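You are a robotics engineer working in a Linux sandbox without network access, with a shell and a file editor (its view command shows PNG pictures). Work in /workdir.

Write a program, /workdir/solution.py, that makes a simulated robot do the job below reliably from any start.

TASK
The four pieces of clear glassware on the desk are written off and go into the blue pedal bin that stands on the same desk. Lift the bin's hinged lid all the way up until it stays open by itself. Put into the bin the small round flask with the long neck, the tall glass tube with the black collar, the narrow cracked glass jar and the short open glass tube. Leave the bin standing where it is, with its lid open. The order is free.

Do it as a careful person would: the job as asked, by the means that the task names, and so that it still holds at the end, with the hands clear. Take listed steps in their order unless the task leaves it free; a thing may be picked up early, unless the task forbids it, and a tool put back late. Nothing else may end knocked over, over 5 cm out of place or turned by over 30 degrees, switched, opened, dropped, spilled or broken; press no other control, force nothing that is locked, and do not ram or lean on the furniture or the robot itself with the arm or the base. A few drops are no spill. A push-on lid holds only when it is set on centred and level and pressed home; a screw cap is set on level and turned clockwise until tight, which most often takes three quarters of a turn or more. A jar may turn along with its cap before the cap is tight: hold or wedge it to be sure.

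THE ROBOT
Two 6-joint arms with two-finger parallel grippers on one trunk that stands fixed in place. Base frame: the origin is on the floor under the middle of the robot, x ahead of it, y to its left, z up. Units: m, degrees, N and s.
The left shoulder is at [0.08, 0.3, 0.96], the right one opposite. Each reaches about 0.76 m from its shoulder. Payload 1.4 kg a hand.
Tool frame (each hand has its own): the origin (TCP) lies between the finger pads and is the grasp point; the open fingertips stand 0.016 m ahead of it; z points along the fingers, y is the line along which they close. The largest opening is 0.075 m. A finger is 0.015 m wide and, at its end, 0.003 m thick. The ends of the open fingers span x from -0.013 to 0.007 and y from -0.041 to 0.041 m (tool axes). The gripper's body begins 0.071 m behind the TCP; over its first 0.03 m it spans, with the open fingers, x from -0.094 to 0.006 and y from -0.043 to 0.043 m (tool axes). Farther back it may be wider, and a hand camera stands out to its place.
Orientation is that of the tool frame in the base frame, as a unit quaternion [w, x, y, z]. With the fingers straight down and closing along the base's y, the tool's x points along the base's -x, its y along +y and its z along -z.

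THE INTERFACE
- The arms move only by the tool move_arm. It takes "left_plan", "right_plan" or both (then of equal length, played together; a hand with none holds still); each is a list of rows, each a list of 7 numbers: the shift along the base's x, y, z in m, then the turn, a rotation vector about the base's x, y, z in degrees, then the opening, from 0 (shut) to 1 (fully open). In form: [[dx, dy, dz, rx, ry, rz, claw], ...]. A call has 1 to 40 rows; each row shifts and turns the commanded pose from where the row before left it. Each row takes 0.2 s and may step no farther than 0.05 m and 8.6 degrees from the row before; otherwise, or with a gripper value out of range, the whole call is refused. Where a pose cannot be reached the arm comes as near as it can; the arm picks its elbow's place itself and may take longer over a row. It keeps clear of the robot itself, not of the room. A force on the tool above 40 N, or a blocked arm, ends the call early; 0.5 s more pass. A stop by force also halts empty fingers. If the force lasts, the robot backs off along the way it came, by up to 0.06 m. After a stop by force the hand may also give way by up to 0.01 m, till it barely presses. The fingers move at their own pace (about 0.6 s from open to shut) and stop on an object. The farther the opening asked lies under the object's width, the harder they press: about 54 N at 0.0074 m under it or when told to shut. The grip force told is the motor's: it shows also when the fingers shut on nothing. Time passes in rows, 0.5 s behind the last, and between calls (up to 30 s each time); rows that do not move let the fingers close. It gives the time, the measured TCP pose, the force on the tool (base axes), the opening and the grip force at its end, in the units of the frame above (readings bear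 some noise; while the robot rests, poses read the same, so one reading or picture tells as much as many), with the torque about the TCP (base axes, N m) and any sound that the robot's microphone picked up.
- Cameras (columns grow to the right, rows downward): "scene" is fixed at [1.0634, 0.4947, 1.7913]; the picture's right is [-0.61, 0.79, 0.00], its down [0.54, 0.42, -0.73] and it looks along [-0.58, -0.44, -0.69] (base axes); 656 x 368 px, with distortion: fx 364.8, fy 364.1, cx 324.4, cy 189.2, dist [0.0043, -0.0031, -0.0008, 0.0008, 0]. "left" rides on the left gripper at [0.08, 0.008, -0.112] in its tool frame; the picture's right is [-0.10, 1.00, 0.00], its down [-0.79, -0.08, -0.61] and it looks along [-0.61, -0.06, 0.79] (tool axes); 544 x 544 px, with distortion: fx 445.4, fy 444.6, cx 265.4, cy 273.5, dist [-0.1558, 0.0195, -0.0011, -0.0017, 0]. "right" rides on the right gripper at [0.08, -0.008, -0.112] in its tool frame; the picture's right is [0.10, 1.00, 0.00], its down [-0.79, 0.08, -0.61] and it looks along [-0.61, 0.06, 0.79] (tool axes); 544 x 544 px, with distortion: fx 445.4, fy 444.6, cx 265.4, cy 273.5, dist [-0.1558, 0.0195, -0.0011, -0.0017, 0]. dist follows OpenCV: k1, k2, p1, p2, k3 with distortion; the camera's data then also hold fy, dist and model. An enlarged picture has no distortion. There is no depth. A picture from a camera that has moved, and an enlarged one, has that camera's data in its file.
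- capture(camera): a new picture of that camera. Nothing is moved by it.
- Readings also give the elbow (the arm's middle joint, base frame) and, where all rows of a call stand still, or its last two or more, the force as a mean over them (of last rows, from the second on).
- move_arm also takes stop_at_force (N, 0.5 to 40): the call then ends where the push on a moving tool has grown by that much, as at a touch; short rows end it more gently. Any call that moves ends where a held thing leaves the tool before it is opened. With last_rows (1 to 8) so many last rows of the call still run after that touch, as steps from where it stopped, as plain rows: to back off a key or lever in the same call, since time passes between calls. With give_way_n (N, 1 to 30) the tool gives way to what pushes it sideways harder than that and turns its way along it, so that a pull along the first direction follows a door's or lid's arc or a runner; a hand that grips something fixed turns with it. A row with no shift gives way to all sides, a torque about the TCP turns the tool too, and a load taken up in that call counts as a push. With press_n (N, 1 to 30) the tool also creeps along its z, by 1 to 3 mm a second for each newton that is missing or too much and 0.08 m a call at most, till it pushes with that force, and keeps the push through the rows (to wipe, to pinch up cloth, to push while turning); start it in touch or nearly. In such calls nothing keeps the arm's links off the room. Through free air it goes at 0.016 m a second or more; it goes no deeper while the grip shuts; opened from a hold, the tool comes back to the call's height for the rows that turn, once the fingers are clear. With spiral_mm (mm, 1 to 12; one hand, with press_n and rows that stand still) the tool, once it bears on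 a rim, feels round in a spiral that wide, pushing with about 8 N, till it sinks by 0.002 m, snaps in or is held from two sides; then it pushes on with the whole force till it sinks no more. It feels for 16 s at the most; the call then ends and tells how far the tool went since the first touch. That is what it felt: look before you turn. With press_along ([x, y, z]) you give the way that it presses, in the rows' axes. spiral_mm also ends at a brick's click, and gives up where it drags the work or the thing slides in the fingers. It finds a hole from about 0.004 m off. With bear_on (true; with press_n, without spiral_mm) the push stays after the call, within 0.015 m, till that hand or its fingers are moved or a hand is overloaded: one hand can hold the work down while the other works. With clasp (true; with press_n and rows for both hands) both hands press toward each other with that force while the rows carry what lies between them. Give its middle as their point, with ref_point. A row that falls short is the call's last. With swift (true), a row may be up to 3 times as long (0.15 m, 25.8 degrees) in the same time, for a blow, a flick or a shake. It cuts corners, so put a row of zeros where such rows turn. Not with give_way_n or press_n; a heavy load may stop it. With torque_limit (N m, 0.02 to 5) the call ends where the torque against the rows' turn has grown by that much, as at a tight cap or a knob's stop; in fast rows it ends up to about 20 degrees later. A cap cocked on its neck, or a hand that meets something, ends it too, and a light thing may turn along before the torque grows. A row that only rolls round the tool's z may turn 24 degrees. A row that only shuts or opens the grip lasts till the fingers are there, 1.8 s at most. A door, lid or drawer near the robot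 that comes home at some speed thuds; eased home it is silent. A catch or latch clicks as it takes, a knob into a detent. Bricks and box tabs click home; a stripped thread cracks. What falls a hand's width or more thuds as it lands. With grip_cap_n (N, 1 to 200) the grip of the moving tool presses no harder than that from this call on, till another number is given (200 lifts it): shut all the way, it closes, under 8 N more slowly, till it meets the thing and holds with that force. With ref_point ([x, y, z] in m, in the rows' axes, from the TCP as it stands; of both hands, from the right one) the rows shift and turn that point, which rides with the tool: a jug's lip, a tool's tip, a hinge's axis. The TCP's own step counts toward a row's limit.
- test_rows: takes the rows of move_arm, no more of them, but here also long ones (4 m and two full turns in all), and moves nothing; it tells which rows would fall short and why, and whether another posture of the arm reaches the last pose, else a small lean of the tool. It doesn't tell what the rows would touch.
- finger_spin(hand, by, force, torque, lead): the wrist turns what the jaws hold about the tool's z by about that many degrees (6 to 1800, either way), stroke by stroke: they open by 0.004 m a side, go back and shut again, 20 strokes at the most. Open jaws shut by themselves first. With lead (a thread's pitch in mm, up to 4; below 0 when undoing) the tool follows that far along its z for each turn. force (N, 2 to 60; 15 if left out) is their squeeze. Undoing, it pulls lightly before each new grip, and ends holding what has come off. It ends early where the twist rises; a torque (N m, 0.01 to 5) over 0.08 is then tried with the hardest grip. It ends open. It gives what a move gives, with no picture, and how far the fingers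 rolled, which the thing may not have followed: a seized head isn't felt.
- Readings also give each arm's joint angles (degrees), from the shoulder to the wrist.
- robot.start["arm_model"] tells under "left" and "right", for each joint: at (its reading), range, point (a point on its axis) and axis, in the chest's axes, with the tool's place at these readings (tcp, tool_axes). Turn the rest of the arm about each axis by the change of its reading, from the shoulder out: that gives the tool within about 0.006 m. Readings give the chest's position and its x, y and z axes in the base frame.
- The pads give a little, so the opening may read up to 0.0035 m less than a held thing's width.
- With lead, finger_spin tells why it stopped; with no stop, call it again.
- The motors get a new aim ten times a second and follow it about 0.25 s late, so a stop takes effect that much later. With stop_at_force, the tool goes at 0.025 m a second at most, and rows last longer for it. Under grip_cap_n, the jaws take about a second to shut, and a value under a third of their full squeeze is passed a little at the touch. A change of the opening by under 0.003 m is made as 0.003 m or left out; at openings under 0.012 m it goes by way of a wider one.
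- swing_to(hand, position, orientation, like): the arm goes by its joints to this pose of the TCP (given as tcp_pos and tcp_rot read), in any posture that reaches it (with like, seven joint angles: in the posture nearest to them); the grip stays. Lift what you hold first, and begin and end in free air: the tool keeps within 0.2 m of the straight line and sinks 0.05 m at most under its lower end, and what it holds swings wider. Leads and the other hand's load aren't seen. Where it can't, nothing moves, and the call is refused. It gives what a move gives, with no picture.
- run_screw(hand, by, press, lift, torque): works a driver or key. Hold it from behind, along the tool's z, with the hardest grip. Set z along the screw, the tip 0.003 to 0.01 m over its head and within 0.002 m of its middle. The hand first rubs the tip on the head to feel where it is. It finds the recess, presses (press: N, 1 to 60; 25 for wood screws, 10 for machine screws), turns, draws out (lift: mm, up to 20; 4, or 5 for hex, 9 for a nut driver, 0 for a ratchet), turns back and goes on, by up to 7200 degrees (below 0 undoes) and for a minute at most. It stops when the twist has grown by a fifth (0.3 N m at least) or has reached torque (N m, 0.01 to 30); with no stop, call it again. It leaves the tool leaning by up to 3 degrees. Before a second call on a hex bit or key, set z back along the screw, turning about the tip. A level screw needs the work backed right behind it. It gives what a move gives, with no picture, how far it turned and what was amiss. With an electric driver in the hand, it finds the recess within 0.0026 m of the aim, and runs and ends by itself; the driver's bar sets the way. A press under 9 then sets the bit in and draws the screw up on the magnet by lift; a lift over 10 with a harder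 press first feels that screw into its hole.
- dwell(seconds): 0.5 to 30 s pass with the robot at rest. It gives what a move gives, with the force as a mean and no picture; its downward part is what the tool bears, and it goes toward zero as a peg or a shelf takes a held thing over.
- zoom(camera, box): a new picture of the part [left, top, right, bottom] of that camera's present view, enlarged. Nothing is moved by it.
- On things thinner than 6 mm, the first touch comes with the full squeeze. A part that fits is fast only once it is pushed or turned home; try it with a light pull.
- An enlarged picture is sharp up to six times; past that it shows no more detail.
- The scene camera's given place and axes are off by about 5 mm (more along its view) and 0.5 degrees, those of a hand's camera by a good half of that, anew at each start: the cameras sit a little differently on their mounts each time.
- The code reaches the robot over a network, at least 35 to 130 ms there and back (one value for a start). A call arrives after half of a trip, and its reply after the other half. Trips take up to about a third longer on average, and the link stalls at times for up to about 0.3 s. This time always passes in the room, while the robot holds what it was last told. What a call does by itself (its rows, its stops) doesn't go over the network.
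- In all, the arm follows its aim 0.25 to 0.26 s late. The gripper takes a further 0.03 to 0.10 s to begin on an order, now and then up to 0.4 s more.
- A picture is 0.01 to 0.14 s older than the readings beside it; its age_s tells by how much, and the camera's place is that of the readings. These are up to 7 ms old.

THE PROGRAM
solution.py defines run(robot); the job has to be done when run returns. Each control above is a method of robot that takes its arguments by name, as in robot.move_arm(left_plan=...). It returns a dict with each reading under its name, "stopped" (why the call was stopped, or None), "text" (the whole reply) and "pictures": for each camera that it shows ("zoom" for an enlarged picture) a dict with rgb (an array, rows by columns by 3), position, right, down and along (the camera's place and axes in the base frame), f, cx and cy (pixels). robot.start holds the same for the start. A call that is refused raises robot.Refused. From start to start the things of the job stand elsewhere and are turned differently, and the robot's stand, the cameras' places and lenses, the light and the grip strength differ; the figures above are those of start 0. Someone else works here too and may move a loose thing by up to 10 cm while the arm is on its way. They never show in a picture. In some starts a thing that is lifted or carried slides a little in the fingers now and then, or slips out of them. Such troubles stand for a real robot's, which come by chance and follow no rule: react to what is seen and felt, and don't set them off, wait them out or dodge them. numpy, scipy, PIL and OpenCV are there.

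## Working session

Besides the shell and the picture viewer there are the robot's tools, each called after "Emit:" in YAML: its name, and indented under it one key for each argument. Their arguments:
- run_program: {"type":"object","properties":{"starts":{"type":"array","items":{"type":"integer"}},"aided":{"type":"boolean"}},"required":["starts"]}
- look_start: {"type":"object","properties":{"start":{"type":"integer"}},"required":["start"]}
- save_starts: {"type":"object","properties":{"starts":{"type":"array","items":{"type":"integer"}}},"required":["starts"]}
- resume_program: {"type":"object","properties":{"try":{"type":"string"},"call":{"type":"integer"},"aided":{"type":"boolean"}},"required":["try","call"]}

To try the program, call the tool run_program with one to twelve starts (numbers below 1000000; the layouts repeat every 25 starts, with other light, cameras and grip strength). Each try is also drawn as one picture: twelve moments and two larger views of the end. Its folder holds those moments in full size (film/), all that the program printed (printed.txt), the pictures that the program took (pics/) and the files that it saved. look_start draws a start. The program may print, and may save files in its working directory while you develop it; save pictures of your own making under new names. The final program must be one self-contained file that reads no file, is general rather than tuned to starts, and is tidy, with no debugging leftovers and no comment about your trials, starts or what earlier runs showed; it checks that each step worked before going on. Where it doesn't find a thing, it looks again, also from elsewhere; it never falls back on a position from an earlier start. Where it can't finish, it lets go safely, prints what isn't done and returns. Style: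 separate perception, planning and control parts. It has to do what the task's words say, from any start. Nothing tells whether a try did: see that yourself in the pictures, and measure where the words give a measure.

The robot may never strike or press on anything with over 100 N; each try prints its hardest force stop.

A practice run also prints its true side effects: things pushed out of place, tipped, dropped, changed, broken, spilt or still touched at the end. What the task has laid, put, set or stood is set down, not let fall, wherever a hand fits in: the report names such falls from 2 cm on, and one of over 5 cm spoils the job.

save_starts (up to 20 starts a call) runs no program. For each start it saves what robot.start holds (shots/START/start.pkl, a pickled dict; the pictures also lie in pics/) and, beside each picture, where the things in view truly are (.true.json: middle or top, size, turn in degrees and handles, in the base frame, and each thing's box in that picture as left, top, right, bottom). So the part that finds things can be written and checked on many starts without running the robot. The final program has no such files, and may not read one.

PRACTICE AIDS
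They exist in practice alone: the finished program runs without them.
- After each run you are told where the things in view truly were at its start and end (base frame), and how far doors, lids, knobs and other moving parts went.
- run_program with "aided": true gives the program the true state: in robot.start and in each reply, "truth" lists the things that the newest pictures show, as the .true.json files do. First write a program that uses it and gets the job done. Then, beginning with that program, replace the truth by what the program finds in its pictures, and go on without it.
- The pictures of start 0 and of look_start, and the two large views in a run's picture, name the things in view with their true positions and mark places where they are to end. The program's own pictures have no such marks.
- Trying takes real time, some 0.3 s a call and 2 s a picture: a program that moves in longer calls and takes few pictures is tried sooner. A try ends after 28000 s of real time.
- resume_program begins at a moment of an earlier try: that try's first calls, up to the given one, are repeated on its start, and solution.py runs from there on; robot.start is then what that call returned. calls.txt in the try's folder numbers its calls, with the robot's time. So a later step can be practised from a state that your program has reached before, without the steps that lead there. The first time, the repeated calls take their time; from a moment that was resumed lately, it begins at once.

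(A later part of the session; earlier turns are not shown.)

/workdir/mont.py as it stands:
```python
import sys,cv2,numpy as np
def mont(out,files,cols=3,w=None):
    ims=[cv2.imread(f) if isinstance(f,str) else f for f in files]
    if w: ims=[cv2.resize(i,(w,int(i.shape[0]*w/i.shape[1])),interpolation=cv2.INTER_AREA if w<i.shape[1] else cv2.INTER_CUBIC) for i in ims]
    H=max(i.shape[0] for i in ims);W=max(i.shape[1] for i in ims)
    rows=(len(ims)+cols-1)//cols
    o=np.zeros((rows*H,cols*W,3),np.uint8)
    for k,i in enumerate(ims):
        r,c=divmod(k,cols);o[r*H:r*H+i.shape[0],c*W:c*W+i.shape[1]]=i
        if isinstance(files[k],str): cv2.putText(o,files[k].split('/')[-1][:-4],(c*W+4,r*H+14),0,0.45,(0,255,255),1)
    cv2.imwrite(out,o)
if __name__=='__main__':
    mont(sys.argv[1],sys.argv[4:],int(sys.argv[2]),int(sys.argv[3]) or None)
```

```bash
cd /workdir && cat dev/p0.py dev/p2.py
```

```text
"""Open the pedal bin's lid and put the four pieces of glassware into the bin.

The file has four parts: shared models, perception, planning and control.
Lengths are in metres and angles in degrees, in the robot's base frame.
"""
from dataclasses import dataclass, field, replace

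import cv2
import numpy as np
from scipy.spatial.transform import Rotation, Slerp

# ----------------------------------------------------------------------------
# Shared models
# ----------------------------------------------------------------------------

HANDS = ("left", "right")
UP = np.array([0.0, 0.0, 1.0])
DESK_Z = 0.73
MAX_OPENING = 0.075

# The bin in its own frame: origin under its middle, hinge towards +y.
BIN_RADIUS = 0.125
MOUTH_RADIUS = 0.114
BIN_HEIGHT = 0.345
HINGE = np.array([0.0, 0.125, 0.349])
LID_RADIUS = 0.126
LID_STOP = 94.0
TAB_END = 0.273             # from the hinge to the free edge of the lid's tab

RNG = np.random.default_rng(0)


class Failed(Exception):
    """A step did not work; the message says which."""


@dataclass(frozen=True)
class Kind:
    """A piece of glassware as a solid of revolution."""
    name: str
    profile: tuple          # (height, radius) from the foot to the mouth
    collar: tuple = ()      # heights between which it is black

    @property
    def length(self):
        return self.profile[-1][0]

    def radius(self, height):
        return np.interp(height, *zip(*self.profile))


FLASK = Kind("flask", ((0.0, 0.018), (0.008, 0.025), (0.018, 0.0295), (0.03, 0.031),
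                       (0.043, 0.029), (0.055, 0.022), (0.064, 0.014), (0.072, 0.0085),
                       (0.16, 0.0085)))
TALL_TUBE = Kind("tall tube with the collar", ((0.0, 0.016), (0.17, 0.016)), (0.14, 0.165))
JAR = Kind("cracked jar", ((0.0, 0.018), (0.125, 0.018)))
SHORT_TUBE = Kind("short tube", ((0.0, 0.018), (0.11, 0.018)))
KINDS = (FLASK, TALL_TUBE, JAR, SHORT_TUBE)


@dataclass(frozen=True, eq=False)
class Piece:
    kind: Kind
    foot: np.ndarray
    axis: np.ndarray = field(default_factory=UP.copy)

    def at(self, height):
        return self.foot + np.multiply.outer(height, self.axis)

    @property
    def middle(self):
        return self.at(self.kind.length / 2)

    @property
    def upright(self):
        return self.axis[2] > 0.7

    def moved(self, shift, turn=np.eye(3)):
        return replace(self, foot=turn @ self.foot + shift, axis=turn @ self.axis)

    def spheres(self):
        """Centres and radii of balls that fill the piece."""
        ends = self.kind.radius([0.0, self.kind.length]) / 2
        heights = np.linspace(ends[0], self.kind.length - ends[1], 9)
        return self.at(heights), self.kind.radius(heights) + 0.001


@dataclass(frozen=True, eq=False)
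class Bin:
    foot: np.ndarray
    heading: float = 0.0
    lid: float = 0.0

    def to_base(self, local):
        return self.foot + apply(turn_about(2, self.heading), local)

    def to_local(self, points):
        return (points - self.foot) @ turn_about(2, self.heading)


def lid_to_bin(points, angle):
    """Lid frame (origin on the hinge, as the bin's when shut) to bin frame."""
    return HINGE + apply(turn_about(0, -np.asarray(angle)), points)


def norm(vectors):
    return np.sqrt(np.einsum("...i,...i", vectors, vectors))


def unit(vectors):
    return vectors / np.maximum(norm(vectors), 1e-9)[..., None]


def apply(turns, vectors):
    return np.einsum("...ij,...j->...i", turns, vectors)


def stack(*parts):
    return np.stack(np.broadcast_arrays(*parts), axis=-1)


def turn_about(axis, angle):
    """Rotation matrices about the coordinate axis 0, 1 or 2."""
    angle = np.radians(angle)
    i, j = (axis + 1) % 3, (axis + 2) % 3
    turns = np.zeros(np.shape(angle) + (3, 3))
    turns[..., axis, axis] = 1.0
    turns[..., i, i] = turns[..., j, j] = np.cos(angle)
    turns[..., j, i] = np.sin(angle)
    turns[..., i, j] = -np.sin(angle)
    return turns


def minimise(cost, mean, spread, size=160, rounds=14, first=None):
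    """Evolution strategy for a cost that takes a batch of parameter rows."""
    mean = np.array(mean, float)
    covariance = np.diag(np.square(spread).astype(float))
    weights = np.log(size // 6 + 0.5) - np.log(np.arange(1, size // 6 + 1))
    weights /= weights.sum()
    best, lowest = mean, np.inf
    for count in [first or size] + [size] * (rounds - 1):
        root = np.linalg.cholesky(covariance + 1e-14 * np.eye(len(mean)))
        trials = mean + RNG.standard_normal((count, len(mean))) @ root.T
        trials[0] = best
        costs = np.concatenate([cost(trials[i:i + 400]) for i in range(0, count, 400)])
        order = np.argsort(costs)[:len(weights)]
        best, lowest = trials[order[0]], costs[order[0]]
        mean = weights @ trials[order]
        offsets = trials[order] - mean
        covariance = 0.35 * covariance + 0.85 * (offsets.T * weights) @ offsets
    return best, lowest


# ----------------------------------------------------------------------------
# Planning: kinematics and collision model
# ----------------------------------------------------------------------------

UPPER_ARM, FOREARM, WRIST_LINK = 0.264, 0.2523, 0.074
SHOULDER_OFFSET = 0.02
ELBOW_BEND = 13.8
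WRIST_TO_TCP = np.array([0.044, 0.0, 0.1663])
FINGERTIP = np.array([-0.002, 0.0, 0.008])
# Working ranges, kept inside the joints' ends and away from singular postures.
JOINT_LOW = np.array([-85.0, -60.0, 38.0, -80.0, -72.0, -110.0])
JOINT_HIGH = np.array([85.0, 100.0, 160.0, 80.0, 72.0, 110.0])
PARKED = np.array([0.0, -28.0, 118.0, 55.0, 0.0, 0.0])

# Balls (x, y, z, radius) in the tool frame; a finger's y counts from its pad.
FINGER_BALLS = np.array(
    [(-0.002, 0.001, 0.008, 0.008), (-0.006, 0.002, -0.005, 0.010),
     (-0.003, 0.004, -0.022, 0.009), (-0.022, 0.004, -0.022, 0.009)]
    + [(x, 0.008, -0.04, 0.012) for x in (-0.005, -0.026, -0.046)]
    + [(x, 0.012, -0.06, 0.015) for x in (-0.008, -0.032, -0.056, -0.08)])
TIP_BALLS = 8               # the first balls of a hand: the ends of both fingers
PALM_BALLS = np.array(
    [(x, y, -0.086, 0.019) for x in (-0.01, -0.044, -0.078) for y in (-0.027, 0.0, 0.027)]
    + [(-0.044, 0.0, z, 0.033) for z in (-0.115, -0.145, -0.175)]
    + [(-0.08, 0.0, -0.11, 0.02), (0.085, 0.0, -0.118, 0.021)]
    + [(x, 0.0, -0.12, 0.012) for x in (0.005, 0.03, 0.055)])


def arm_base(hand):
    return np.array([0.06, 0.3 if hand == "left" else -0.3, 0.96])


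def attitude(yaw, pitch, roll=0.0):
    """Tool axes: fingers towards `yaw`, `pitch` below level, rolled about themselves."""
    return turn_about(2, yaw) @ turn_about(1, 90.0 + np.asarray(pitch)) @ turn_about(2, roll)


def bearing(hand, point):
    offset = point - arm_base(hand)
    return np.degrees(np.arctan2(offset[..., 1], offset[..., 0]))


def link_frames(hand, q):
    """Origins and axes of the upper arm, forearm, wrist link and tool."""
    swing = turn_about(2, q[..., 0])
    upper = swing @ turn_about(1, q[..., 1])
    fore = swing @ turn_about(1, q[..., 1] + q[..., 2] - ELBOW_BEND)
    link = swing @ turn_about(1, q[..., 1] + q[..., 2] + q[..., 3])
    tool = link @ turn_about(0, q[..., 4]) @ turn_about(2, q[..., 5])
    shoulder = arm_base(hand) + SHOULDER_OFFSET * swing[..., 0]
    elbow = shoulder + UPPER_ARM * upper[..., 2]
    wrist = elbow + FOREARM * fore[..., 2]
    tcp = wrist + WRIST_LINK * link[..., 2] + tool @ WRIST_TO_TCP
    return (shoulder, upper), (elbow, fore), (wrist, link), (tcp, tool)


def tool_pose(hand, q):
    return link_frames(hand, q)[-1]


def joints_for(hand, tcp, axes):
    """Joint angles for tool poses; a pose too far away gives an elbow beyond its range."""
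    centre = tcp - axes @ WRIST_TO_TCP - arm_base(hand)
    swing = np.degrees(np.arctan2(centre[..., 1], centre[..., 0]))
    rest = turn_about(2, -swing) @ axes
    lean = np.arctan2(rest[..., 0, 2], rest[..., 2, 2]) % (2 * np.pi)
    side = np.arcsin(np.clip(-rest[..., 1, 2], -1, 1))
    roll = np.arctan2(rest[..., 1, 0], rest[..., 1, 1])
    out = np.hypot(centre[..., 0], centre[..., 1]) - SHOULDER_OFFSET - WRIST_LINK * np.sin(lean)
    up = centre[..., 2] - WRIST_LINK * np.cos(lean)
    cosine = (out ** 2 + up ** 2 - UPPER_ARM ** 2 - FOREARM ** 2) / (2 * UPPER_ARM * FOREARM)
    bend = np.arccos(np.clip(cosine, -1, 1)) - np.maximum(cosine - 1, 0)
    shoulder = np.arctan2(out, up) - np.arctan2(FOREARM * np.sin(bend),
                                                UPPER_ARM + FOREARM * np.cos(bend))
    elbow = bend + np.radians(ELBOW_BEND)
    return stack(swing, *np.degrees(np.broadcast_arrays(
        shoulder, elbow, lean - shoulder - elbow, side, roll)))


def overreach(q, spare=0.0):
    """Degrees by which postures lie outside the working ranges less `spare`."""
    return np.maximum(np.maximum(JOINT_LOW + spare - q, q - JOINT_HIGH + spare), 0).sum(-1)


@dataclass(frozen=True, eq=False)
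class Body:
    """An arm with its finger opening and the piece that it holds (in the tool frame)."""
    hand: str
    opening: float = MAX_OPENING
    load: Piece = None

    def tool_balls(self):
        fingers = np.repeat(FINGER_BALLS, 2, axis=0)
        fingers[:, 1] = (fingers[:, 1] + self.opening / 2) * np.resize([1, -1], len(fingers))
        parts = [fingers, PALM_BALLS]
        if self.load is not None:
            parts.append(np.column_stack(self.load.spheres()))
        return np.vstack(parts)

    def balls(self, q):
        """Centres (..., n, 3) and radii (n) of the balls that cover it; the tool's come first."""
        _, elbow, wrist, tool = link_frames(self.hand, q)
        groups = ((tool, self.tool_balls()),
                  (wrist, np.array([(0, 0, 0, 0.045), (0, 0, 0.04, 0.038),
                                    (-0.066, 0, 0.074, 0.04)])),
                  (elbow, np.array([(-0.06 * (1 - z / FOREARM), 0, z, 0.04)
                                    for z in (0.02, 0.08, 0.14, 0.2)] + [(0, 0, 0, 0.045)])))
        centres = [origin[..., None, :] + balls[:, :3] @ np.swapaxes(axes, -1, -2)
                   for (origin, axes), balls in groups]
        return np.concatenate(centres, -2), np.concatenate([b[:, 3] for _, b in groups])


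def corner_gap(*excesses):
    """Signed distance to a convex solid, from the distances beyond each of its faces."""
    outside = np.sqrt(sum(np.maximum(e, 0) ** 2 for e in excesses))
    return outside + np.minimum(np.maximum.reduce(np.broadcast_arrays(*excesses)), 0)


def box_gap(points, low, high):
    return corner_gap(*(np.maximum(low[i] - points[..., i], points[..., i] - high[i])
                        for i in range(3)))


def rod_gap(points, start, end, radius):
    line = end - start
    offset = points - start
    share = np.clip(np.einsum("...i,...i", offset, line) / norm(line) ** 2, 0, 1)
    return norm(offset - share[..., None] * line) - radius


def piece_gap(points, piece):
    offset = points - piece.foot
    height = offset @ piece.axis
    out = np.sqrt(np.maximum(norm(offset) ** 2 - height ** 2, 0))
    length = piece.kind.length
    gap = corner_gap(out - piece.kind.radius(length), np.abs(height - length / 2) - length / 2)
    belly, radius = max(piece.kind.profile, key=lambda ring: ring[1])
    return np.minimum(gap, np.hypot(out, height - belly) - radius - 0.002) if belly else gap


def bin_gap(points, bin_):
    """Distance to the bin's wall, hinge and pedal."""
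    local = bin_.to_local(points)
    out = np.hypot(local[..., 0], local[..., 1])
    wall = corner_gap(np.maximum(out - BIN_RADIUS, MOUTH_RADIUS - out), local[..., 2] - BIN_HEIGHT)
    hinge = box_gap(local, (-0.045, 0.112, 0.31), (0.045, 0.135, 0.365))
    pedal = box_gap(local, (-0.043, -0.178, 0.0), (0.043, -0.12, 0.048))
    return np.minimum(wall, np.minimum(hinge, pedal))


def lid_gap(points, bin_, angle):
    """Distance to the lid with its tab; `angle` broadcasts against the points."""
    x, y, z = np.moveaxis(bin_.to_local(points) - HINGE, -1, 0)
    sine, cosine = np.sin(np.radians(angle)), np.cos(np.radians(angle))
    along, above = z * sine - y * cosine, z * cosine + y * sine
    out = np.hypot(x, along - LID_RADIUS)
    disc = corner_gap(out - LID_RADIUS, np.abs(above - 0.006) - 0.009)
    dome = corner_gap(out - 0.1, np.abs(above - 0.018) - 0.018)
    tab = corner_gap(np.abs(x) - 0.04, np.abs(along - TAB_END + 0.02) - 0.02,
                     np.abs(above - 0.003) - 0.005)
    return np.minimum(disc, np.minimum(dome, tab))


@dataclass(frozen=True, eq=False)
class World:
    """What an arm has to keep clear of, placed as that arm's readings would meet it."""
    bin: Bin
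    pieces: tuple
    idle_arm: tuple         # (start, end, radius) rods

    @property
    def desk(self):
        return self.bin.foot[2]

    def shifted(self, shift):
        return replace(self, bin=replace(self.bin, foot=self.bin.foot + shift),
                       pieces=tuple(piece.moved(shift) for piece in self.pieces))

    def without(self, kind):
        return replace(self, pieces=tuple(p for p in self.pieces if p.kind is not kind))

    def desk_gap(self, points):
        return corner_gap(0.42 - points[..., 0], points[..., 2] - self.desk)

    def fixed_gap(self, points):
        """Distance to the robot's trunk, its idle arm and the bounds of the workplace."""
        x, y, z = np.moveaxis(points, -1, 0)
        sides = [0.0] + [piece.middle[1] for piece in self.pieces]
        gaps = [corner_gap(x - 0.14, z - 0.895), np.hypot(x, y) - 0.035, 0.89 - x,
                max(0.5, max(sides) + 0.25) - y, y - min(-0.7, min(sides) - 0.25)]
        return np.minimum.reduce(gaps + [rod_gap(points, *rod) for rod in self.idle_arm])

    def things_gap(self, points):
        return np.minimum.reduce([bin_gap(points, self.bin), self.fixed_gap(points)]
                                 + [piece_gap(points, piece) for piece in self.pieces])

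    def gap(self, points):
        return np.minimum.reduce([self.things_gap(points), self.desk_gap(points),
                                  lid_gap(points, self.bin, self.bin.lid)])


def arm_rods(hand, q):
    """Coarse rods round an arm that stands still."""
    (shoulder, _), (elbow, _), (wrist, _), (tcp, axes) = link_frames(hand, q)
    palm = tcp + axes @ [-0.03, 0.0, -0.07]
    return (shoulder, elbow, 0.055), (elbow, wrist, 0.08), (wrist, palm, 0.095)


def self_gap(body, q, centres, radii):
    """Distance from the tool and its load to the arm's own foot and upper arm."""
    (shoulder, _), (elbow, _), _, _ = link_frames(body.hand, q)
    count = len(body.tool_balls())
    gaps = rod_gap(centres[..., :count, :], shoulder[..., None, :], elbow[..., None, :], 0.045)
    return (gaps - radii[:count]).min(-1)


def clearance(world, body, q):
    centres, radii = body.balls(q)
    return np.minimum((world.gap(centres) - radii).min(-1), self_gap(body, q, centres, radii))


def lack(value, wanted):
    """Squared shortfall, in centimetres."""
    return (100 * np.maximum(wanted - value, 0)) ** 2


# ----------------------------------------------------------------------------
# Planning: paths, grasps, the lid's arc and the way into the bin
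# ----------------------------------------------------------------------------

ROOMY, TIGHT = 0.05, 0.02   # wanted and least clearance of a free move
STAND_OFF = 0.065
LIFT = 0.04
CAMERA_PLACE = np.array([0.08, 0.0, -0.112])
CAMERA_DIP = 48.0           # from the fingers to the clear part of the picture


def plan_path(world, body, start, goal):
    """A smooth joint path that keeps clear, and keeps a load over the desk where it can."""
    ends = clearance(world, body, np.array([start, goal]))
    least = min(TIGHT, ends.min() - 0.004)
    allowed = overreach(np.array([start, goal])).max() + 2.0

    def paths(bends, count):
        t = np.linspace(0, 1, count)[:, None]
        waves = np.sin(np.pi * t * [1, 2, 3])
        return start + t * (goal - start) + waves @ bends.reshape(-1, 3, 6)

    def cost(bends):
        q = paths(bends, 22)
        tcp, axes = tool_pose(body.hand, q)
        steps = norm(np.diff(tcp, axis=1)) + 0.002 * norm(np.diff(q, axis=1))
        from_start = np.pad(np.cumsum(steps, axis=1), ((0, 0), (1, 0)))
        wanted = np.minimum(ROOMY, np.minimum(ends[0] + 0.3 * from_start,
                                              ends[1] + 0.3 * (from_start[:, -1:] - from_start)))
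        trouble = lack(clearance(world, body, q), wanted) + 0.3 * overreach(q) ** 2
        if body.load is not None:
            load_x = (tcp + axes @ body.load.middle)[..., 0]
            trouble += 0.03 * lack(load_x, min(load_x[0, 0], load_x[0, -1]))
        return 60 * (steps ** 2).sum(1) + 2 * trouble.mean(1) + trouble.max(1)

    found = []
    for scale in (0.5, 1.0, 1.5):
        spread = scale * np.outer([1.0, 0.4, 0.2], [15, 20, 25, 25, 15, 10]).ravel()
        bends, value = minimise(cost, np.zeros(18), spread, size=72, rounds=16, first=200)
        path = paths(bends, 120)[0]
        gap = clearance(world, body, path).min()
        if gap >= least and overreach(path).max() <= allowed:
            found.append((value, path))
            if gap >= min(0.8 * ROOMY, ends.min() - 0.004):
                break
    if not found:
        raise Failed(f"no clear path for the {body.hand} arm")
    return min(found, key=lambda pair: pair[0])[1]


def plan_view(world, body, target, distance, yaw, dip):
    """A posture whose hand camera has `target` in clear view, from about this direction."""
    def postures(p):
        sight = attitude(p[:, 0], p[:, 1])[..., 2]
        axes = attitude(p[:, 0], p[:, 1] + CAMERA_DIP + p[:, 3])
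        return joints_for(body.hand, target - p[:, 2:3] * sight - axes @ CAMERA_PLACE, axes), sight

    def cost(p):
        q, sight = postures(p)
        line = target - (np.linspace(0.2, 1, 6)[:, None] * p[:, None, 2:3]) * sight[:, None]
        hidden = np.minimum(bin_gap(line, world.bin), lid_gap(line, world.bin, world.bin.lid))
        return (lack(clearance(world, body, q), ROOMY + 0.015) + overreach(q, 4) ** 2
                + lack(hidden.min(1), 0.03) + (np.square((p - wish) / tolerance)).sum(1))

    wish, tolerance = np.array([yaw, dip, distance, 0.0]), np.array([20, 12, 0.04, 4])
    best, _ = minimise(cost, wish, tolerance, first=400)
    q = postures(best[None])[0][0]
    if overreach(q) > 0 or clearance(world, body, q) < 0.035:
        raise Failed(f"no place from which the {body.hand} hand can look")
    return q


@dataclass(frozen=True, eq=False)
class Grasp:
    hand: str
    height: float           # of the grasp point along the piece
    axes: np.ndarray
    depth: float            # of the piece's axis behind the TCP
    cost: float

    def tcp(self, piece):
        return piece.at(self.height) + self.depth * self.axes[:, 2]


def retreat_direction(axes):
    """From a grasp to its stand-off: backwards, and less steeply than the fingers."""
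    return -unit(axes[..., 2] * [1.0, 1.0, 0.5])


def plan_grasp(world, hand, piece):
    """The best grasp across the piece, with a clear way in and up; None if there is none."""
    others, body, length = world.without(piece.kind), Body(hand), piece.kind.length
    if piece.upright:
        depth, wish = 0.008, np.array([bearing(hand, piece.foot), 42.0, 0.0, length - 0.035])
        tolerance, starts = np.array([35, 12, 1, 0.006]), [wish]
    else:
        heading = np.degrees(np.arctan2(piece.axis[1], piece.axis[0]))
        height = 0.03 if piece.kind is FLASK else length / 2
        depth, wish = 0.0, np.array([heading, 75.0, 0.0, height])
        tolerance = np.array([6, 25, 10, 0.004 if piece.kind is FLASK else 0.02])
        starts = [wish, wish + [180, 0, 0, 0]]

    def poses(p):
        axes = turn_about(2, p[:, 0]) @ turn_about(0, p[:, 2]) @ attitude(0.0, p[:, 1])
        tcp = piece.at(p[:, 3]) + depth * axes[..., 2]
        back = retreat_direction(axes) if piece.upright else -axes[..., 2]
        way = [tcp + share * STAND_OFF * back for share in (0.0, 0.5, 1.0)] + [tcp + LIFT * UP]
        return joints_for(hand, np.stack(way, 1), axes[:, None]), axes

    def gaps(q):
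        centres, radii = body.balls(q)
        desk = others.desk_gap(centres) - radii
        desk[..., :2 * len(FINGER_BALLS)] += 0.03
        rest = np.minimum(others.things_gap(centres), lid_gap(centres, world.bin, world.bin.lid))
        own = piece_gap(centres[:, :3], piece) - radii
        return (np.minimum(desk + 0.01, rest - radii).min((1, 2)),
                own[..., 2 * len(FINGER_BALLS):].min((1, 2)))

    found = []
    for start in starts:
        def cost(p):
            q, _ = poses(p)
            around, own = gaps(q)
            return (2 * lack(around, 0.04) + 2 * lack(own, 0.02) + overreach(q, 8).max(1) ** 2 / 8
                    + np.square((p - start) / tolerance).sum(1))

        best, value = minimise(cost, start, 1.2 * tolerance, first=800)
        q, axes = poses(best[None])
        around, own = gaps(q)
        if overreach(q).max() == 0 and around[0] > 0.008 and own[0] > 0.008:
            found.append(Grasp(hand, best[3], axes[0], depth, value))
    return min(found, key=lambda grasp: grasp.cost, default=None)


def held(piece, tcp, axes):
    """The piece in the frame of a tool at this pose."""
    return piece.moved(-axes.T @ tcp, axes.T)


@dataclass(frozen=True, eq=False)
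class Delivery:
    way_in: np.ndarray      # joint path from over the mouth to the place of release
    clearance: float
    cost: float


def plan_delivery(world, body):
    """Lower the load into the bin as far as the arm reaches; None if it cannot."""
    hand, load, bin_ = body.hand, body.load, world.bin
    centres, radii = load.spheres()
    mouth = bin_.foot + BIN_HEIGHT * UP
    opened = Body(hand, min(body.opening + 0.025, MAX_OPENING))

    def postures(p):
        axes = attitude(p[..., 3], p[..., 4], p[..., 5])
        return joints_for(hand, mouth + p[..., :3] - axes @ load.middle, axes)

    def ways(p, count):
        entry, release = np.moveaxis(postures(p.reshape(-1, 2, 6)), 1, 0)
        return entry[:, None] + np.linspace(0, 1, count)[:, None] * (release - entry)[:, None]

    def measures(q):
        tcp, axes = tool_pose(hand, q[:, [0, -1]])
        glass = tcp[..., None, :] + centres @ np.swapaxes(axes, -1, -2) - mouth
        over_rim = (glass[:, 0, :, 2] - radii).min(1)
        middle = glass[:, 1, len(centres) // 2]
        gap = np.minimum(clearance(world, body, q).min(1), clearance(world, opened, q[:, -1]))
        return gap, over_rim, MOUTH_RADIUS - np.hypot(middle[:, 0], middle[:, 1]), middle[:, 2]

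    def cost(p):
        q = ways(p, 4)
        gap, over_rim, inside, level = measures(q)
        return (3 * lack(gap, 0.04) + 2 * lack(over_rim, 0.04) + 2 * lack(inside, 0.065)
                + overreach(q, 4).max(1) ** 2 / 4 + 40 * level
                + np.square(p[:, [5, 11]] / 40).sum(1) + np.square((q[:, 0] - q[:, -1]) / 40).sum(1))

    yaw = bearing(hand, mouth)
    near = -0.03 * attitude(yaw, 0.0)[:, 2]
    best, value = minimise(cost, [*near[:2], 0.1, yaw, 5, 0, *near[:2], 0.0, yaw, 25, 0],
                           [0.025, 0.025, 0.025, 15, 15, 20] * 2, size=120, rounds=30, first=800)
    q = ways(best[None], 24)
    gap, _, inside, _ = measures(q)
    if overreach(q).max() > 0 or gap[0] < TIGHT or inside[0] < 0.045:
        return None
    return Delivery(q[0], gap[0], value)


@dataclass(frozen=True, eq=False)
class LidStroke:
    """Shut fingertips go under the lid's tab and push the lid round its hinge."""
    hand: str
    shape: np.ndarray       # yaw, pitch and roll at the start, halfway and the end; last contact
    cost: float = 0.0

    def pose(self, bin_, angle):
        tcp, axes = stroke_poses(self.shape[None], bin_, np.atleast_1d(angle).astype(float))
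        return (tcp[0], axes[0]) if np.ndim(angle) else (tcp[0, 0], axes[0, 0])

    def ready_pose(self, bin_, away):
        tcp, axes = ready_poses(self.shape[None], bin_, away)
        return tcp[0], axes[0]


def stroke_poses(shapes, bin_, angles):
    t = np.clip(angles / LID_STOP, 0, 1)[:, None]
    blend = np.hstack([(1 - t) * (1 - 2 * t), 4 * t * (1 - t), t * (2 * t - 1)])
    yaw, pitch, roll = np.moveaxis(blend @ shapes[:, :9].reshape(-1, 3, 3), -1, 0)
    axes = attitude(yaw + bin_.heading, pitch, roll)
    along = np.interp(angles, [5, 20], [2 * BIN_RADIUS + 0.004, 2 * BIN_RADIUS - 0.012])
    slide = np.interp(angles, [25, 85], [0.0, 1.0])
    contact = stack(slide * shapes[:, 9:10], -(along + slide * (shapes[:, 10:11] - along)), -0.008)
    return bin_.to_base(lid_to_bin(contact, angles)) - axes @ FINGERTIP, axes


def ready_poses(shapes, bin_, away):
    """Below the tab and `away` from the bin's wall."""
    tcp, axes = stroke_poses(shapes, bin_, np.zeros(1))
    return tcp[:, 0] + bin_.to_base(np.array([0.0, -away, -0.025])) - bin_.foot, axes[:, 0]


def plan_lid_stroke(world, hand):
    bin_, body = world.bin, Body(hand, 0.0)
    angles = np.array([0, 0, 0, 12, 25, 40, 55, 70, 82, LID_STOP + 2.0])
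    wish = np.array([35, -5, 90, 35, -15, 45, 45, -20, 0, -0.01, 0.235])
    tolerance = np.array([20, 12, 15, 25, 20, 30, 25, 20, 30, 0.04, 0.04])

    def measures(shapes):
        tcp, axes = stroke_poses(shapes, bin_, angles)
        tcp[:, 0], tcp[:, 1] = (ready_poses(shapes, bin_, away)[0] for away in (0.06, 0.0))
        q = joints_for(hand, tcp, axes)
        centres, radii = body.balls(q)
        lid = lid_gap(centres, bin_, angles[:, None]) - radii
        rest = np.minimum(world.things_gap(centres), world.desk_gap(centres)) - radii
        gaps = np.minimum(lid, rest)
        fingers = gaps[..., TIP_BALLS:2 * len(FINGER_BALLS)].min((1, 2))
        palm = np.minimum(gaps[..., 2 * len(FINGER_BALLS):].min(2),
                          self_gap(body, q, centres, radii)).min(1)
        return q, fingers, palm

    def cost(shapes):
        q, fingers, palm = measures(shapes)
        on_lid = LID_RADIUS - np.hypot(shapes[:, 9], shapes[:, 10] - LID_RADIUS)
        return (2 * lack(fingers, 0.012) + lack(palm, 0.04) + 4 * lack(on_lid, 0.018)
                + overreach(q, 10).max(1) ** 2 / 10 + np.square((shapes - wish) / tolerance).sum(1))

    best, value = minimise(cost, wish, tolerance, size=120, rounds=25, first=600)
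    q, fingers, palm = measures(best[None])
    if overreach(q).max() > 0 or fingers[0] < -0.007 or palm[0] < 0.015:
        return None
    return LidStroke(hand, best, value)
```

```bash
cd /workdir && cat dev/p3.py dev/truth_eyes.py dev/tp.py dev/x.py; cat show.sh; ls runs/010_start3 runs/010_start3/pics | head -60
```

```text
# ----------------------------------------------------------------------------
# Control
# ----------------------------------------------------------------------------

FREE_STEP, NEAR_STEP, TOUCH_STEP = 0.03, 0.014, 0.008   # metres a row
GRIP_FORCE = 25.0


class Arm:
    """Sends one arm along poses and keeps track of the pose last commanded."""

    def __init__(self, robot, hand):
        self.robot, self.hand = robot, hand
        self.reading = robot.start
        self.aim = self.pose
        self.claw = min(self.opening / MAX_OPENING, 1.0)
        self.load = None

    @property
    def pose(self):
        w, x, y, z = self.reading[self.hand + "_tcp_rot"]
        return (np.array(self.reading[self.hand + "_tcp_pos"]),
                Rotation.from_quat([x, y, z, w]).as_matrix())

    @property
    def opening(self):
        return self.reading[self.hand + "_opening"]

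    @property
    def joints(self):
        return joints_for(self.hand, *self.aim)

    @property
    def body(self):
        return Body(self.hand, self.opening, self.load)

    def send(self, rows, **options):
        for first in range(0, len(rows), 40):
            plan = [[*map(float, row), float(self.claw)] for row in rows[first:first + 40]]
            self.reading = self.robot.move_arm(**{self.hand + "_plan": plan}, **options)
            if self.reading["stopped"]:
                self.aim = self.pose
                raise Failed(f"the {self.hand} arm stopped: {self.reading['stopped']}")

    def follow(self, places, turns, step):
        """Pass through these poses at `step` a row, easing in and out."""
        places = np.vstack([self.aim[0], places])
        turns = Rotation.from_matrix(np.concatenate([self.aim[1][None], turns]))
        swings = (turns[1:] * turns[:-1].inv()).as_rotvec(degrees=True)
        rows = np.maximum(norm(np.diff(places, axis=0)) / step, norm(swings) / (200 * step))
        progress = np.concatenate([[0], np.cumsum(rows + 1e-6)])
        count = int(progress[-1]) + 3
        pace = np.minimum(np.minimum(np.arange(count), np.arange(count)[::-1]) + 1, 3)
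        marks = np.concatenate([[0], np.cumsum(pace) / pace.sum()]) * progress[-1]
        places = np.column_stack([np.interp(marks, progress, column) for column in places.T])
        turns = Slerp(progress, turns)(marks)
        self.send(np.hstack([np.diff(places, axis=0),
                             (turns[1:] * turns[:-1].inv()).as_rotvec(degrees=True)]))
        self.aim = places[-1], turns[-1].as_matrix()

    def follow_joints(self, path, step):
        self.follow(*tool_pose(self.hand, path), step)
        if norm(self.pose[0] - self.aim[0]) > 0.035:
            self.aim = self.pose
            raise Failed(f"the {self.hand} arm did not arrive")

    def travel(self, world, goal):
        if np.abs(goal - self.joints).max() > 0.5:
            self.follow_joints(plan_path(world, self.body, self.joints, goal), FREE_STEP)

    def slide(self, tcp, axes=None, step=NEAR_STEP):
        self.follow(tcp[None], (self.aim[1] if axes is None else axes)[None], step)

    def settle(self, tcp, within=0.004):
        """Make up for what the soft joints leave of a move to `tcp`."""
        for _ in range(2):
            error = tcp - self.pose[0]
            if norm(error) > within:
                self.slide(self.aim[0] + 0.8 * error * min(1, 0.015 / norm(error)), step=TOUCH_STEP)

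    def set_opening(self, opening):
        self.claw = float(np.clip(opening / MAX_OPENING, 0, 1))
        self.send(np.zeros((6, 6)), grip_cap_n=GRIP_FORCE)


class Job:
    def __init__(self, robot):
        self.robot = robot
        self.eyes = Eyes(robot)
        self.arms = {hand: Arm(robot, hand) for hand in HANDS}
        self.bin = None
        self.pieces = {}
        self.binned = set()
        # From the scene camera's places to where each arm's readings meet them.
        self.offsets = {}

    def world(self, hand):
        idle = self.arms[HANDS[1 - HANDS.index(hand)]]
        world = World(self.bin, tuple(self.pieces.values()), arm_rods(idle.hand, idle.joints))
        return world.shifted(self.offsets.get(hand, np.zeros(3)))

    def unfold(self):
        """Draw both hands back from the desk and up."""
        for arm in self.arms.values():
            arm.follow_joints(np.linspace(arm.joints, PARKED, 30), FREE_STEP)

    def park(self, hand):
        self.arms[hand].travel(self.world(hand), PARKED)

    def survey(self):
        self.bin = self.eyes.find_bin(self.bin)
        wanted = [kind for kind in KINDS if kind not in self.binned]
        self.pieces.update({p.kind: p for p in self.eyes.find_pieces(self.bin, wanted)})

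    def sight_bin(self, hand):
        """Measure the bin from where this hand is now."""
        seen = self.eyes.bin_from(hand, self.arms[hand].pose[0], self.world(hand).bin)
        self.offsets[hand] = seen.foot - self.bin.foot
        return seen

    def inspect_bin(self, hand):
        arm, world = self.arms[hand], self.world(hand)
        target = world.bin.to_base(np.array([0.0, 0.0, BIN_HEIGHT]))
        arm.travel(world, plan_view(world, arm.body, target, 0.36, bearing(hand, target), 5))
        return self.sight_bin(hand)

    def open_lid(self):
        strokes = [plan_lid_stroke(self.world(hand), hand) for hand in HANDS]
        stroke = min(filter(None, strokes), key=lambda s: s.cost)
        hand, arm = stroke.hand, self.arms[stroke.hand]
        arm.set_opening(0.0)
        self.inspect_bin(hand)
        stroke = plan_lid_stroke(self.world(hand), hand)
        arm.travel(self.world(hand), joints_for(hand, *stroke.ready_pose(self.world(hand).bin, 0.06)))
        bin_ = self.sight_bin(hand)
        arm.slide(*stroke.ready_pose(bin_, 0.025))
        bin_ = self.sight_bin(hand)
        tcp, axes = stroke.ready_pose(bin_, 0.0)
        arm.slide(tcp, axes, TOUCH_STEP)
        arm.settle(tcp)
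        self.sight_bin(hand)
        marks = [0, 10, 25, 50, 75, 88, LID_STOP + 2]
        for start, end in zip(marks, marks[1:]):
            arm.follow(*stroke.pose(bin_, np.linspace(start, end, 12)), TOUCH_STEP)
            self.bin = self.eyes.find_bin(self.bin)
            print('lid', end, self.bin.lid, ((arm.pose[0] - arm.aim[0]) * 1000).round(), self.bin.foot, self.bin.heading)
        arm.slide(arm.aim[0] - 0.06 * bin_.to_base(np.array([0.5, 1.0, 0.0])) + 0.06 * bin_.foot)
        self.bin = self.eyes.find_bin(self.bin)
        self.inspect_bin(hand)
        self.park(hand)

    def choose(self):
        options = []
        for kind in self.pieces:
            for hand in HANDS:
                world = self.world(hand)
                piece = next(p for p in world.pieces if p.kind is kind)
                grasp = plan_grasp(world, hand, piece)
                if grasp:
                    options.append((grasp.cost, kind, hand))
        return min(options, key=lambda o: o[0])[1:]

    def bin_piece(self, kind, hand):
        arm = self.arms[hand]
        if hand not in self.offsets:
            self.inspect_bin(hand)
        world = self.world(hand)
        piece = next(p for p in world.pieces if p.kind is kind)
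        grasp = plan_grasp(world, hand, piece)
        arm.set_opening(MAX_OPENING)
        yaw = np.degrees(np.arctan2(grasp.axes[1, 2], grasp.axes[0, 2]))
        arm.travel(world, plan_view(world, arm.body, piece.middle, 0.31, yaw, 25))
        piece = self.eyes.piece_from(hand, arm.pose[0], piece, world)
        back = retreat_direction(grasp.axes)
        arm.travel(world, joints_for(hand, grasp.tcp(piece) + STAND_OFF * back, grasp.axes))
        piece = self.eyes.piece_from(hand, arm.pose[0], piece, world)
        arm.slide(grasp.tcp(piece) + 0.035 * back)
        piece = self.eyes.piece_from(hand, arm.pose[0], piece, world)
        arm.slide(grasp.tcp(piece), step=TOUCH_STEP)
        arm.settle(grasp.tcp(piece))
        piece = self.eyes.piece_from(hand, arm.pose[0], piece, world)
        arm.set_opening(0.0)
        print(kind.name, hand, 'grip', arm.opening, arm.reading[hand + '_grasp_force'])
        arm.load = held(piece, *arm.pose)
        del self.pieces[kind]
        arm.slide(arm.aim[0] + LIFT * UP)
        self.eyes.piece_from(hand, arm.pose[0], piece, world)
        world = self.world(hand)
        delivery = plan_delivery(world, arm.body)
        arm.travel(world, delivery.way_in[0])
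        self.eyes.piece_from(hand, arm.pose[0], piece, world)
        arm.follow_joints(delivery.way_in, NEAR_STEP)
        self.sight_bin(hand)
        arm.set_opening(arm.opening + 0.025)
        print('released', arm.reading.get('heard'), ((arm.pose[0] - arm.aim[0]) * 1000).round())
        arm.load = None
        self.binned.add(kind)
        self.park(hand)

    def run(self):
        self.unfold()
        self.survey()
        self.open_lid()
        while self.pieces:
            self.survey()
            self.bin_piece(*self.choose())


def run(robot):
    Job(robot).run()
import pickle,atexit
NAMES={'volumetric flask':FLASK,'viscometer tube':TALL_TUBE,'cracked jar':JAR,'corrosion tube':SHORT_TUBE}
class Eyes:
    def __init__(s,robot):
        s.robot=robot;s.t={};s.log=[];s.note(robot.start,'start');atexit.register(s.save)
    def save(s): pickle.dump(s.log,open('log.pkl','wb'))
    def note(s,r,tag,**kw):
        for t in r.get('truth',[]): s.t[t['name']]=t
        s.log.append(dict(tag=tag,pics=r['pictures'],truth=dict(s.t),**kw));s.save();return r
    def _bin(s):
        t=s.t['broken glass bin'];return Bin(np.array([*t['centre'][:2],DESK_Z]),t['yaw'],s.t['broken glass bin lid']['now'])
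    def _piece(s,k):
        t=s.t[[n for n in NAMES if NAMES[n] is k][0]];return Piece(k,np.array([*t['centre'][:2],DESK_Z]))
    def find_bin(s,g): s.note(s.robot.capture(camera='scene'),'scene');return s._bin()
    def find_pieces(s,b,kinds):
        if len(kinds)==4 and b.lid<5 or len(kinds)==3:
            c=s.robot.start['pictures']['scene']
            P=np.array([(x,b.foot[1]+y,z) for x in(0.45,0.78) for y in(-0.45,0.45) for z in(0.73,0.9)])-c['position']
            u=c['cx']+c['f']*(P@c['right'])/(P@c['along']);v=c['cy']+c['f']*(P@c['down'])/(P@c['along'])
            u0,u1,v0,v1=max(u.min(),0),min(u.max(),656),max(v.min(),0),min(v.max(),368)
            for a in np.linspace(u0,u1-218,int(np.ceil((u1-u0)/214))):
                for d in np.linspace(v0,v1-122,int(np.ceil((v1-v0)/118))):
                    s.note(s.robot.zoom(camera='scene',box=[int(max(a,0)),int(max(d,0)),int(max(a,0))+218,int(max(d,0))+122]),'tile')
        return [s._piece(k) for k in kinds]
    def bin_from(s,h,tcp,g): s.note(s.robot.capture(camera=h),'bin',hand=h,tcp=tcp);return s._bin()
    def piece_from(s,h,tcp,p,w): s.note(s.robot.capture(camera=h),'piece',hand=h,tcp=tcp,kind=p.kind.name);return s._piece(p.kind)
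import sys,json,time
exec(open('/workdir/dev/p0.py').read()+open('/workdir/dev/p2.py').read())
np.set_printoptions(precision=3,suppress=True,linewidth=170)
NAMES={'volumetric flask':FLASK,'viscometer tube':TALL_TUBE,'cracked jar':JAR,'corrosion tube':SHORT_TUBE}
def layout(s):
    t=json.load(open(f'/workdir/shots/{s}/pics/000_scene.true.json'))['things']
    b=[x for x in t if x['name']=='broken glass bin'][0]
    return Bin(np.array([*b['centre'][:2],DESK_Z])),tuple(Piece(NAMES[x['name']],np.array([*x['centre'][:2],DESK_Z])) for x in t if x['name'] in NAMES)
def other(h): return 'left' if h=='right' else 'right'
def ypr(R):
    z=R[:,2];return np.round([np.degrees(np.arctan2(z[1],z[0])),np.degrees(-np.arcsin(z[2]))])
if __name__=='__main__':
  print(tool_pose('left',PARKED))
  for s in map(int,sys.argv[1:]):
    b,ps=layout(s);print('==',s,b.foot[:2])
    for h in HANDS:
        w=World(b,ps,arm_rods(other(h),PARKED));t=time.time();l=plan_lid_stroke(w,h)
        print('  lid',h,l and (round(l.cost,1),l.shape.round(2).tolist()))
    for p in ps:
        for h in HANDS:
            w=World(replace(b,lid=94),ps,arm_rods(other(h),PARKED));t=time.time();g=plan_grasp(w,h,p)
            if g is None: continue
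            t1=time.time();body=Body(h,0.035,held(p,g.tcp(p),g.axes));d=plan_delivery(w.without(p.kind),body)
            print('  ',p.kind.name[:9],p.foot[:2],h,'g%.1f'%g.cost,ypr(g.axes),d and ('d%.1f'%d.cost,'%.3f'%d.clearance,tool_pose(h,d.way_in[-1])[0],ypr(tool_pose(h,d.way_in[-1])[1])),'%.1f %.1f'%(t1-t,time.time()-t1))
def run(robot):
    j=Job(robot);robot.start['pictures']['scene']=robot.capture(camera='scene')['pictures']['scene']
    j.binned={None};j.survey();j.offsets={h:np.zeros(3) for h in HANDS}
    for k,h in ((JAR,'right'),(FLASK,'left')):
        j.bin_piece(k,h)
        print(j.eyes.log[-1]['tcp'],[ (t['name'],t['centre'],t.get('tilt'),t.get('foot_top_z')) for t in robot.capture(camera='scene')['truth'] if 'bin' not in t['name']])
d=$(ls -d /workdir/runs/* | tail -1); echo $d; cat $d/printed.txt
runs/010_start3:
calls.txt
film
film.png
log.pkl
pics
printed.txt
solution.py

runs/010_start3/pics:
000_left.json
000_left.png
000_right.json
000_right.png
000_scene.json
000_scene.png
003_scene.json
003_scene.png
004_zoom.json
004_zoom.png
005_zoom.json
005_zoom.png
006_zoom.json
006_zoom.png
007_zoom.json
007_zoom.png
011_right.json
011_right.png
014_right.json
014_right.png
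016_right.json
016_right.png
018_right.json
018_right.png
021_scene.json
021_scene.png
023_scene.json
023_scene.png
025_scene.json
025_scene.png
027_scene.json
027_scene.png
029_scene.json
029_scene.png
031_scene.json
031_scene.png
033_scene.json
033_scene.png
035_right.json
035_right.png
038_scene.json
038_scene.png
042_right.json
042_right.png
045_right.json
045_right.png
047_right.json
047_right.png
051_right.json
051_right.png
```

View /workdir/start0/pics/000_scene.png

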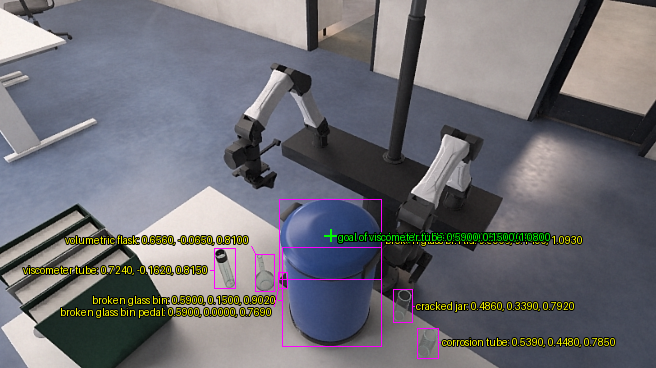

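```bash
cd /workdir && for r in runs/004* runs/005* runs/006* runs/007*; do echo $r; ls $r $r/pics | tr '\n' ' '; echo; done; cat dev/base.py | head -70; cat dev/e2.py
```

```text
runs/004_start3
runs/004_start3: film film.png pics printed.txt solution.py  runs/004_start3/pics: 000_left.json 000_left.png 000_right.json 000_right.png 000_scene.json 000_scene.png 
runs/005_start3
runs/005_start3: calls.txt film film.png pics printed.txt solution.py  runs/005_start3/pics: 000_left.json 000_left.png 000_right.json 000_right.png 000_scene.json 000_scene.png 001_zoom.json 001_zoom.png 002_zoom.json 002_zoom.png 003_zoom.json 003_zoom.png 004_zoom.json 004_zoom.png 005_zoom.json 005_zoom.png 
runs/006_start3
runs/006_start3: calls.txt film film.png pics printed.txt solution.py  runs/006_start3/pics: 000_left.json 000_left.png 000_right.json 000_right.png 000_scene.json 000_scene.png 007_right.json 007_right.png 008_zoom.json 008_zoom.png 010_right.json 010_right.png 011_zoom.json 011_zoom.png 013_zoom.json 013_zoom.png 016_zoom.json 016_zoom.png 018_zoom.json 018_zoom.png 020_zoom.json 020_zoom.png 023_zoom.json 023_zoom.png 025_zoom.json 025_zoom.png 027_zoom.json 027_zoom.png 029_zoom.json 029_zoom.png 032_zoom.json 032_zoom.png 034_zoom.json 034_zoom.png 
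runs/007_start3
runs/007_start3: calls.txt film film.png pics printed.txt solution.py  runs/007_start3/pics: 035_zoom.json 035_zoom.png 039_right.json 039_right.png 
import numpy as np, cv2, pickle
from scipy.spatial.transform import Rotation as Rot
def unit(v):
    v=np.asarray(v,float); return v/np.linalg.norm(v,axis=-1,keepdims=True)
def q2R(q): return Rot.from_quat([q[1],q[2],q[3],q[0]]).as_matrix()
def toolR(yaw,pitch,roll=0):
    """yaw: azimuth of fingers; pitch: below level; roll about the fingers."""
    return (Rot.from_euler('z',yaw,degrees=True)*Rot.from_euler('y',90+pitch,degrees=True)*Rot.from_euler('z',roll,degrees=True)).as_matrix()
L1,L2,L3,L4,OFF,BEND=0.264,0.2523,0.074,0.1663,0.044,np.radians(13.8)
LO=np.array([-148,-88,2,-88,-88,-118.]);HI=np.array([148,118,175,88,88,118.])
def basep(h): return np.array([0.06,0.3 if h=='left' else -0.3,0.96])
def fk(h,q):
    q=np.radians(q); b=basep(h)
    A=Rot.from_euler('z',q[0]).as_matrix(); e=lambda a:A@np.array([np.sin(a),0,np.cos(a)])
    S=b+A@[0.02,0,0];E=S+L1*e(q[1]);P=E+L2*e(q[1]+q[2]-BEND);W=P+L3*e(q[1]+q[2]+q[3])
    R=A@Rot.from_euler('y',q[1]+q[2]+q[3]).as_matrix()@Rot.from_euler('x',q[4]).as_matrix()@Rot.from_euler('z',q[5]).as_matrix()
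    return W+R@[OFF,0,L4],R
def ik(h,p,R):
    b=basep(h);W=p-R@[OFF,0,L4]-b
    q1=np.arctan2(W[1],W[0]);A=Rot.from_euler('z',q1).as_matrix();M=A.T@R
    a,q5,q6=Rot.from_matrix(M).as_euler('YXZ')
    r=np.hypot(W[0],W[1])-0.02-L3*np.sin(a);z=W[2]-L3*np.cos(a)
    c=(r*r+z*z-L1*L1-L2*L2)/(2*L1*L2)
    if c>1: return None
    g=np.arccos(max(c,-1));q2=np.arctan2(r,z)-np.arctan2(L2*np.sin(g),L1+L2*np.cos(g));q3=g+BEND
    q4=(a-q2-q3+np.pi)%(2*np.pi)-np.pi
    q=np.degrees([q1,q2,q3,q4,q5,q6])
    return q if np.all(q>=LO) and np.all(q<=HI) else None
def readq(h,r):
    j=r[h+'_joint angles']
    return np.array([j[0]*(-1 if h=='left' else 1),j[1],j[3],j[4],(j[5]-90)*(-1 if h=='left' else 1),j[6]*(-1 if h=='left' else 1)])
class Arm:
    def __init__(s,robot,h):
        s.robot=robot;s.h=h;s.r=robot.start;s.p,s.R=s.meas();s.claw=s.r[h+'_opening']/0.075 if s.r[h+'_opening']<0.074 else 1
    def meas(s): return np.array(s.r[s.h+'_tcp_pos']),q2R(s.r[s.h+'_tcp_rot'])
    def path(s,poses,claw=None,step=0.03,ang=7,tail=0,**kw):
        if claw is not None: s.claw=claw
        rows=[];p0,R0=s.p,s.R
        for p,R in poses:
            d=np.array(p)-p0;w=Rot.from_matrix(R@R0.T).as_rotvec(degrees=True)
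            n=int(max(1,np.ceil(np.linalg.norm(d)/step),np.ceil(np.linalg.norm(w)/ang)))
            rows+=[[*(d/n),*(w/n),s.claw]]*n;p0,R0=np.array(p),R
        rows+=[[0]*6+[s.claw]]*tail
        rows=[[float(x) for x in r] for r in rows]
        s.p,s.R=p0,R0
        for i in range(0,len(rows),40):
            s.r=s.robot.move_arm(**{s.h+'_plan':rows[i:i+40]},**kw)
            if s.r['stopped']: print('STOPPED',s.r['stopped']); s.p,s.R=s.meas(); break
        return s.r
    def go(s,p,R=None,**kw): return s.path([(p,s.R if R is None else R)],**kw)
    def goq(s,q,**kw):
        q0=ik(s.h,s.p,s.R)
        if q0 is None: q0=readq(s.h,s.r)
        n=int(np.ceil(np.abs(q-q0).max()/5))+1
        return s.path([fk(s.h,q0+(q-q0)*t) for t in np.linspace(0,1,n+1)[1:]],step=0.048,ang=8.4,**kw)
    def rep(s,tag=''):
        p,R=s.meas()
        print(tag,'cmd',s.p.round(4),'err',((p-s.p)*1000).round(1),'rot',Rot.from_matrix(R@s.R.T).as_rotvec(degrees=True).round(1),'F',s.r[s.h+'_force'],'op',s.r[s.h+'_opening'],s.r[s.h+'_grasp_force'],'q',readq(s.h,s.r).round(1))
def proj(c,p):
    d=np.array(p)-c['position']; z=d@c['along']
    return c['cx']+c['f']*(d@c['right'])/z, c['cy']+c['f']*(d@c['down'])/z
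def zoom_at(robot,p,half,cam=None,name='scene'):
    if 'scene' not in robot.start['pictures']: robot.start['pictures']['scene']=robot.capture(camera='scene')['pictures']['scene']
    c=cam or robot.start['pictures']['scene']
    cx,cy=proj(c,p);h=half*c['f']/((np.array(p)-c['position'])@c['along'])
    return robot.zoom(camera=name,box=[max(0,int(cx-h*1.78)),max(0,int(cy-h)),min(656,int(cx+h*1.78)),min(368,int(cy+h))])
def T(r,n): return [t for t in r['truth'] if t['name']==n][0]
def run(robot):
    a=Arm(robot,'right')
    b=np.array([0.587,0.001,0])
    a.go(a.p+[-0.05,-0.15,0],claw=1)
    g=np.array([0.571,-0.352,0.88]);R=toolR(-5,40)
    a.goq(ik('right',g-0.12*R[:,2]+[0,0,0.05],R));a.rep('pre');robot.capture(camera='right');zoom_at(robot,g+[-0.1,0,0.1],0.2)
    a.go(g-0.10*R[:,2]);a.rep('pre');robot.capture(camera='right')
    a.go(g-0.05*R[:,2]);a.rep('pre');robot.capture(camera='right')
    a.go(g,step=0.015);a.rep('at');robot.capture(camera='right');zoom_at(robot,g,0.12)
    a.path([],claw=0,tail=6,grip_cap_n=25);a.rep('shut');robot.capture(camera='right')
    a.go(g+[0,0,0.05],step=0.015);a.rep('lift');robot.capture(camera='right');zoom_at(robot,g,0.12)
    p=np.array([0.5,-0.25,1.25]);R=toolR(10,25);print(ik('right',p,R))
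    a.go(p,R);a.rep('high')
    p=np.array([0.555,-0.02,1.25]);R=toolR(30,25);print(ik('right',p,R))
    a.go(p,R);a.rep('over');robot.capture(camera='right');zoom_at(robot,b+[0,0,1.15],0.2)
    p=np.array([0.555,-0.02,1.09]);R=toolR(30,45);print(ik('right',p,R))
    a.go(p,R,step=0.015);a.rep('in');robot.capture(camera='right');zoom_at(robot,b+[0,0,1.15],0.2)
    a.path([],claw=1,tail=6);print(a.r['text']);robot.capture(camera='right');zoom_at(robot,b+[0,0,1.15],0.2)
    p=np.array([0.5,-0.05,1.18]);R=toolR(30,40);print(ik('right',p,R))
    a.go(p,R);a.rep('out');r=robot.capture(camera='right');print(r['truth'])
```

```bash
cd /workdir && cat dev/e1.py && python3 mont.py tmp/m.png 3 520 runs/006_start3/pics/0{08,11,13,16,18,20,23,25,27}_zoom.png
```

```text
def run(robot):
    a=Arm(robot,'right')
    b=np.array(T(robot.start,'broken glass bin')['centre']);H=np.array(T(robot.start,'broken glass bin lid')['pivot'])
    a.go(a.p+[-0.03,0,0.08],claw=0);a.rep('up')
    a.path([],tail=2);a.rep('still')
    a.path([],tail=2);a.rep('still')
    R=toolR(10,0)
    p=np.array([b[0]-0.01,b[1]-0.19,1.055])
    q=ik('right',p+[-0.08,-0.03,0],R);print(q)
    a.goq(q);a.rep('pre')
    a.go(p,R);a.rep('pre2')
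    robot.capture(camera='right');zoom_at(robot,p+[-0.08,0,0],0.17)
    a.go([b[0]-0.01,b[1]-0.142,1.055]);a.rep('under')
    robot.capture(camera='right');zoom_at(robot,p,0.12)
    for phi in (2,8,16,30,45,60,70,80,88):
        rad=np.interp(phi,[8,30,60],[0.267,0.24,0.20]);x=b[0]+np.interp(phi,[8,30,60,90],[-0.01,-0.03,-0.065,-0.075])
        f=np.radians(phi)
        p=np.array([x,H[1]-rad*np.cos(f),H[2]+rad*np.sin(f)])
        R=toolR(np.interp(phi,[0,90],[10,25]),np.interp(phi,[0,90],[0,-20]))
        print(ik('right',p,R))
        a.go(p,R,step=0.012);a.rep(f'phi{phi}')
        r=zoom_at(robot,H+[0,-0.1,0.1],0.2);print('   lid',T(r,'broken glass bin lid')['now'],T(r,'broken glass bin')['centre'])
    a.go(a.p+[-0.03,-0.08,0]);r=zoom_at(robot,H+[0,-0.1,0.1],0.2);print('   lid',T(r,'broken glass bin lid')['now'])
```

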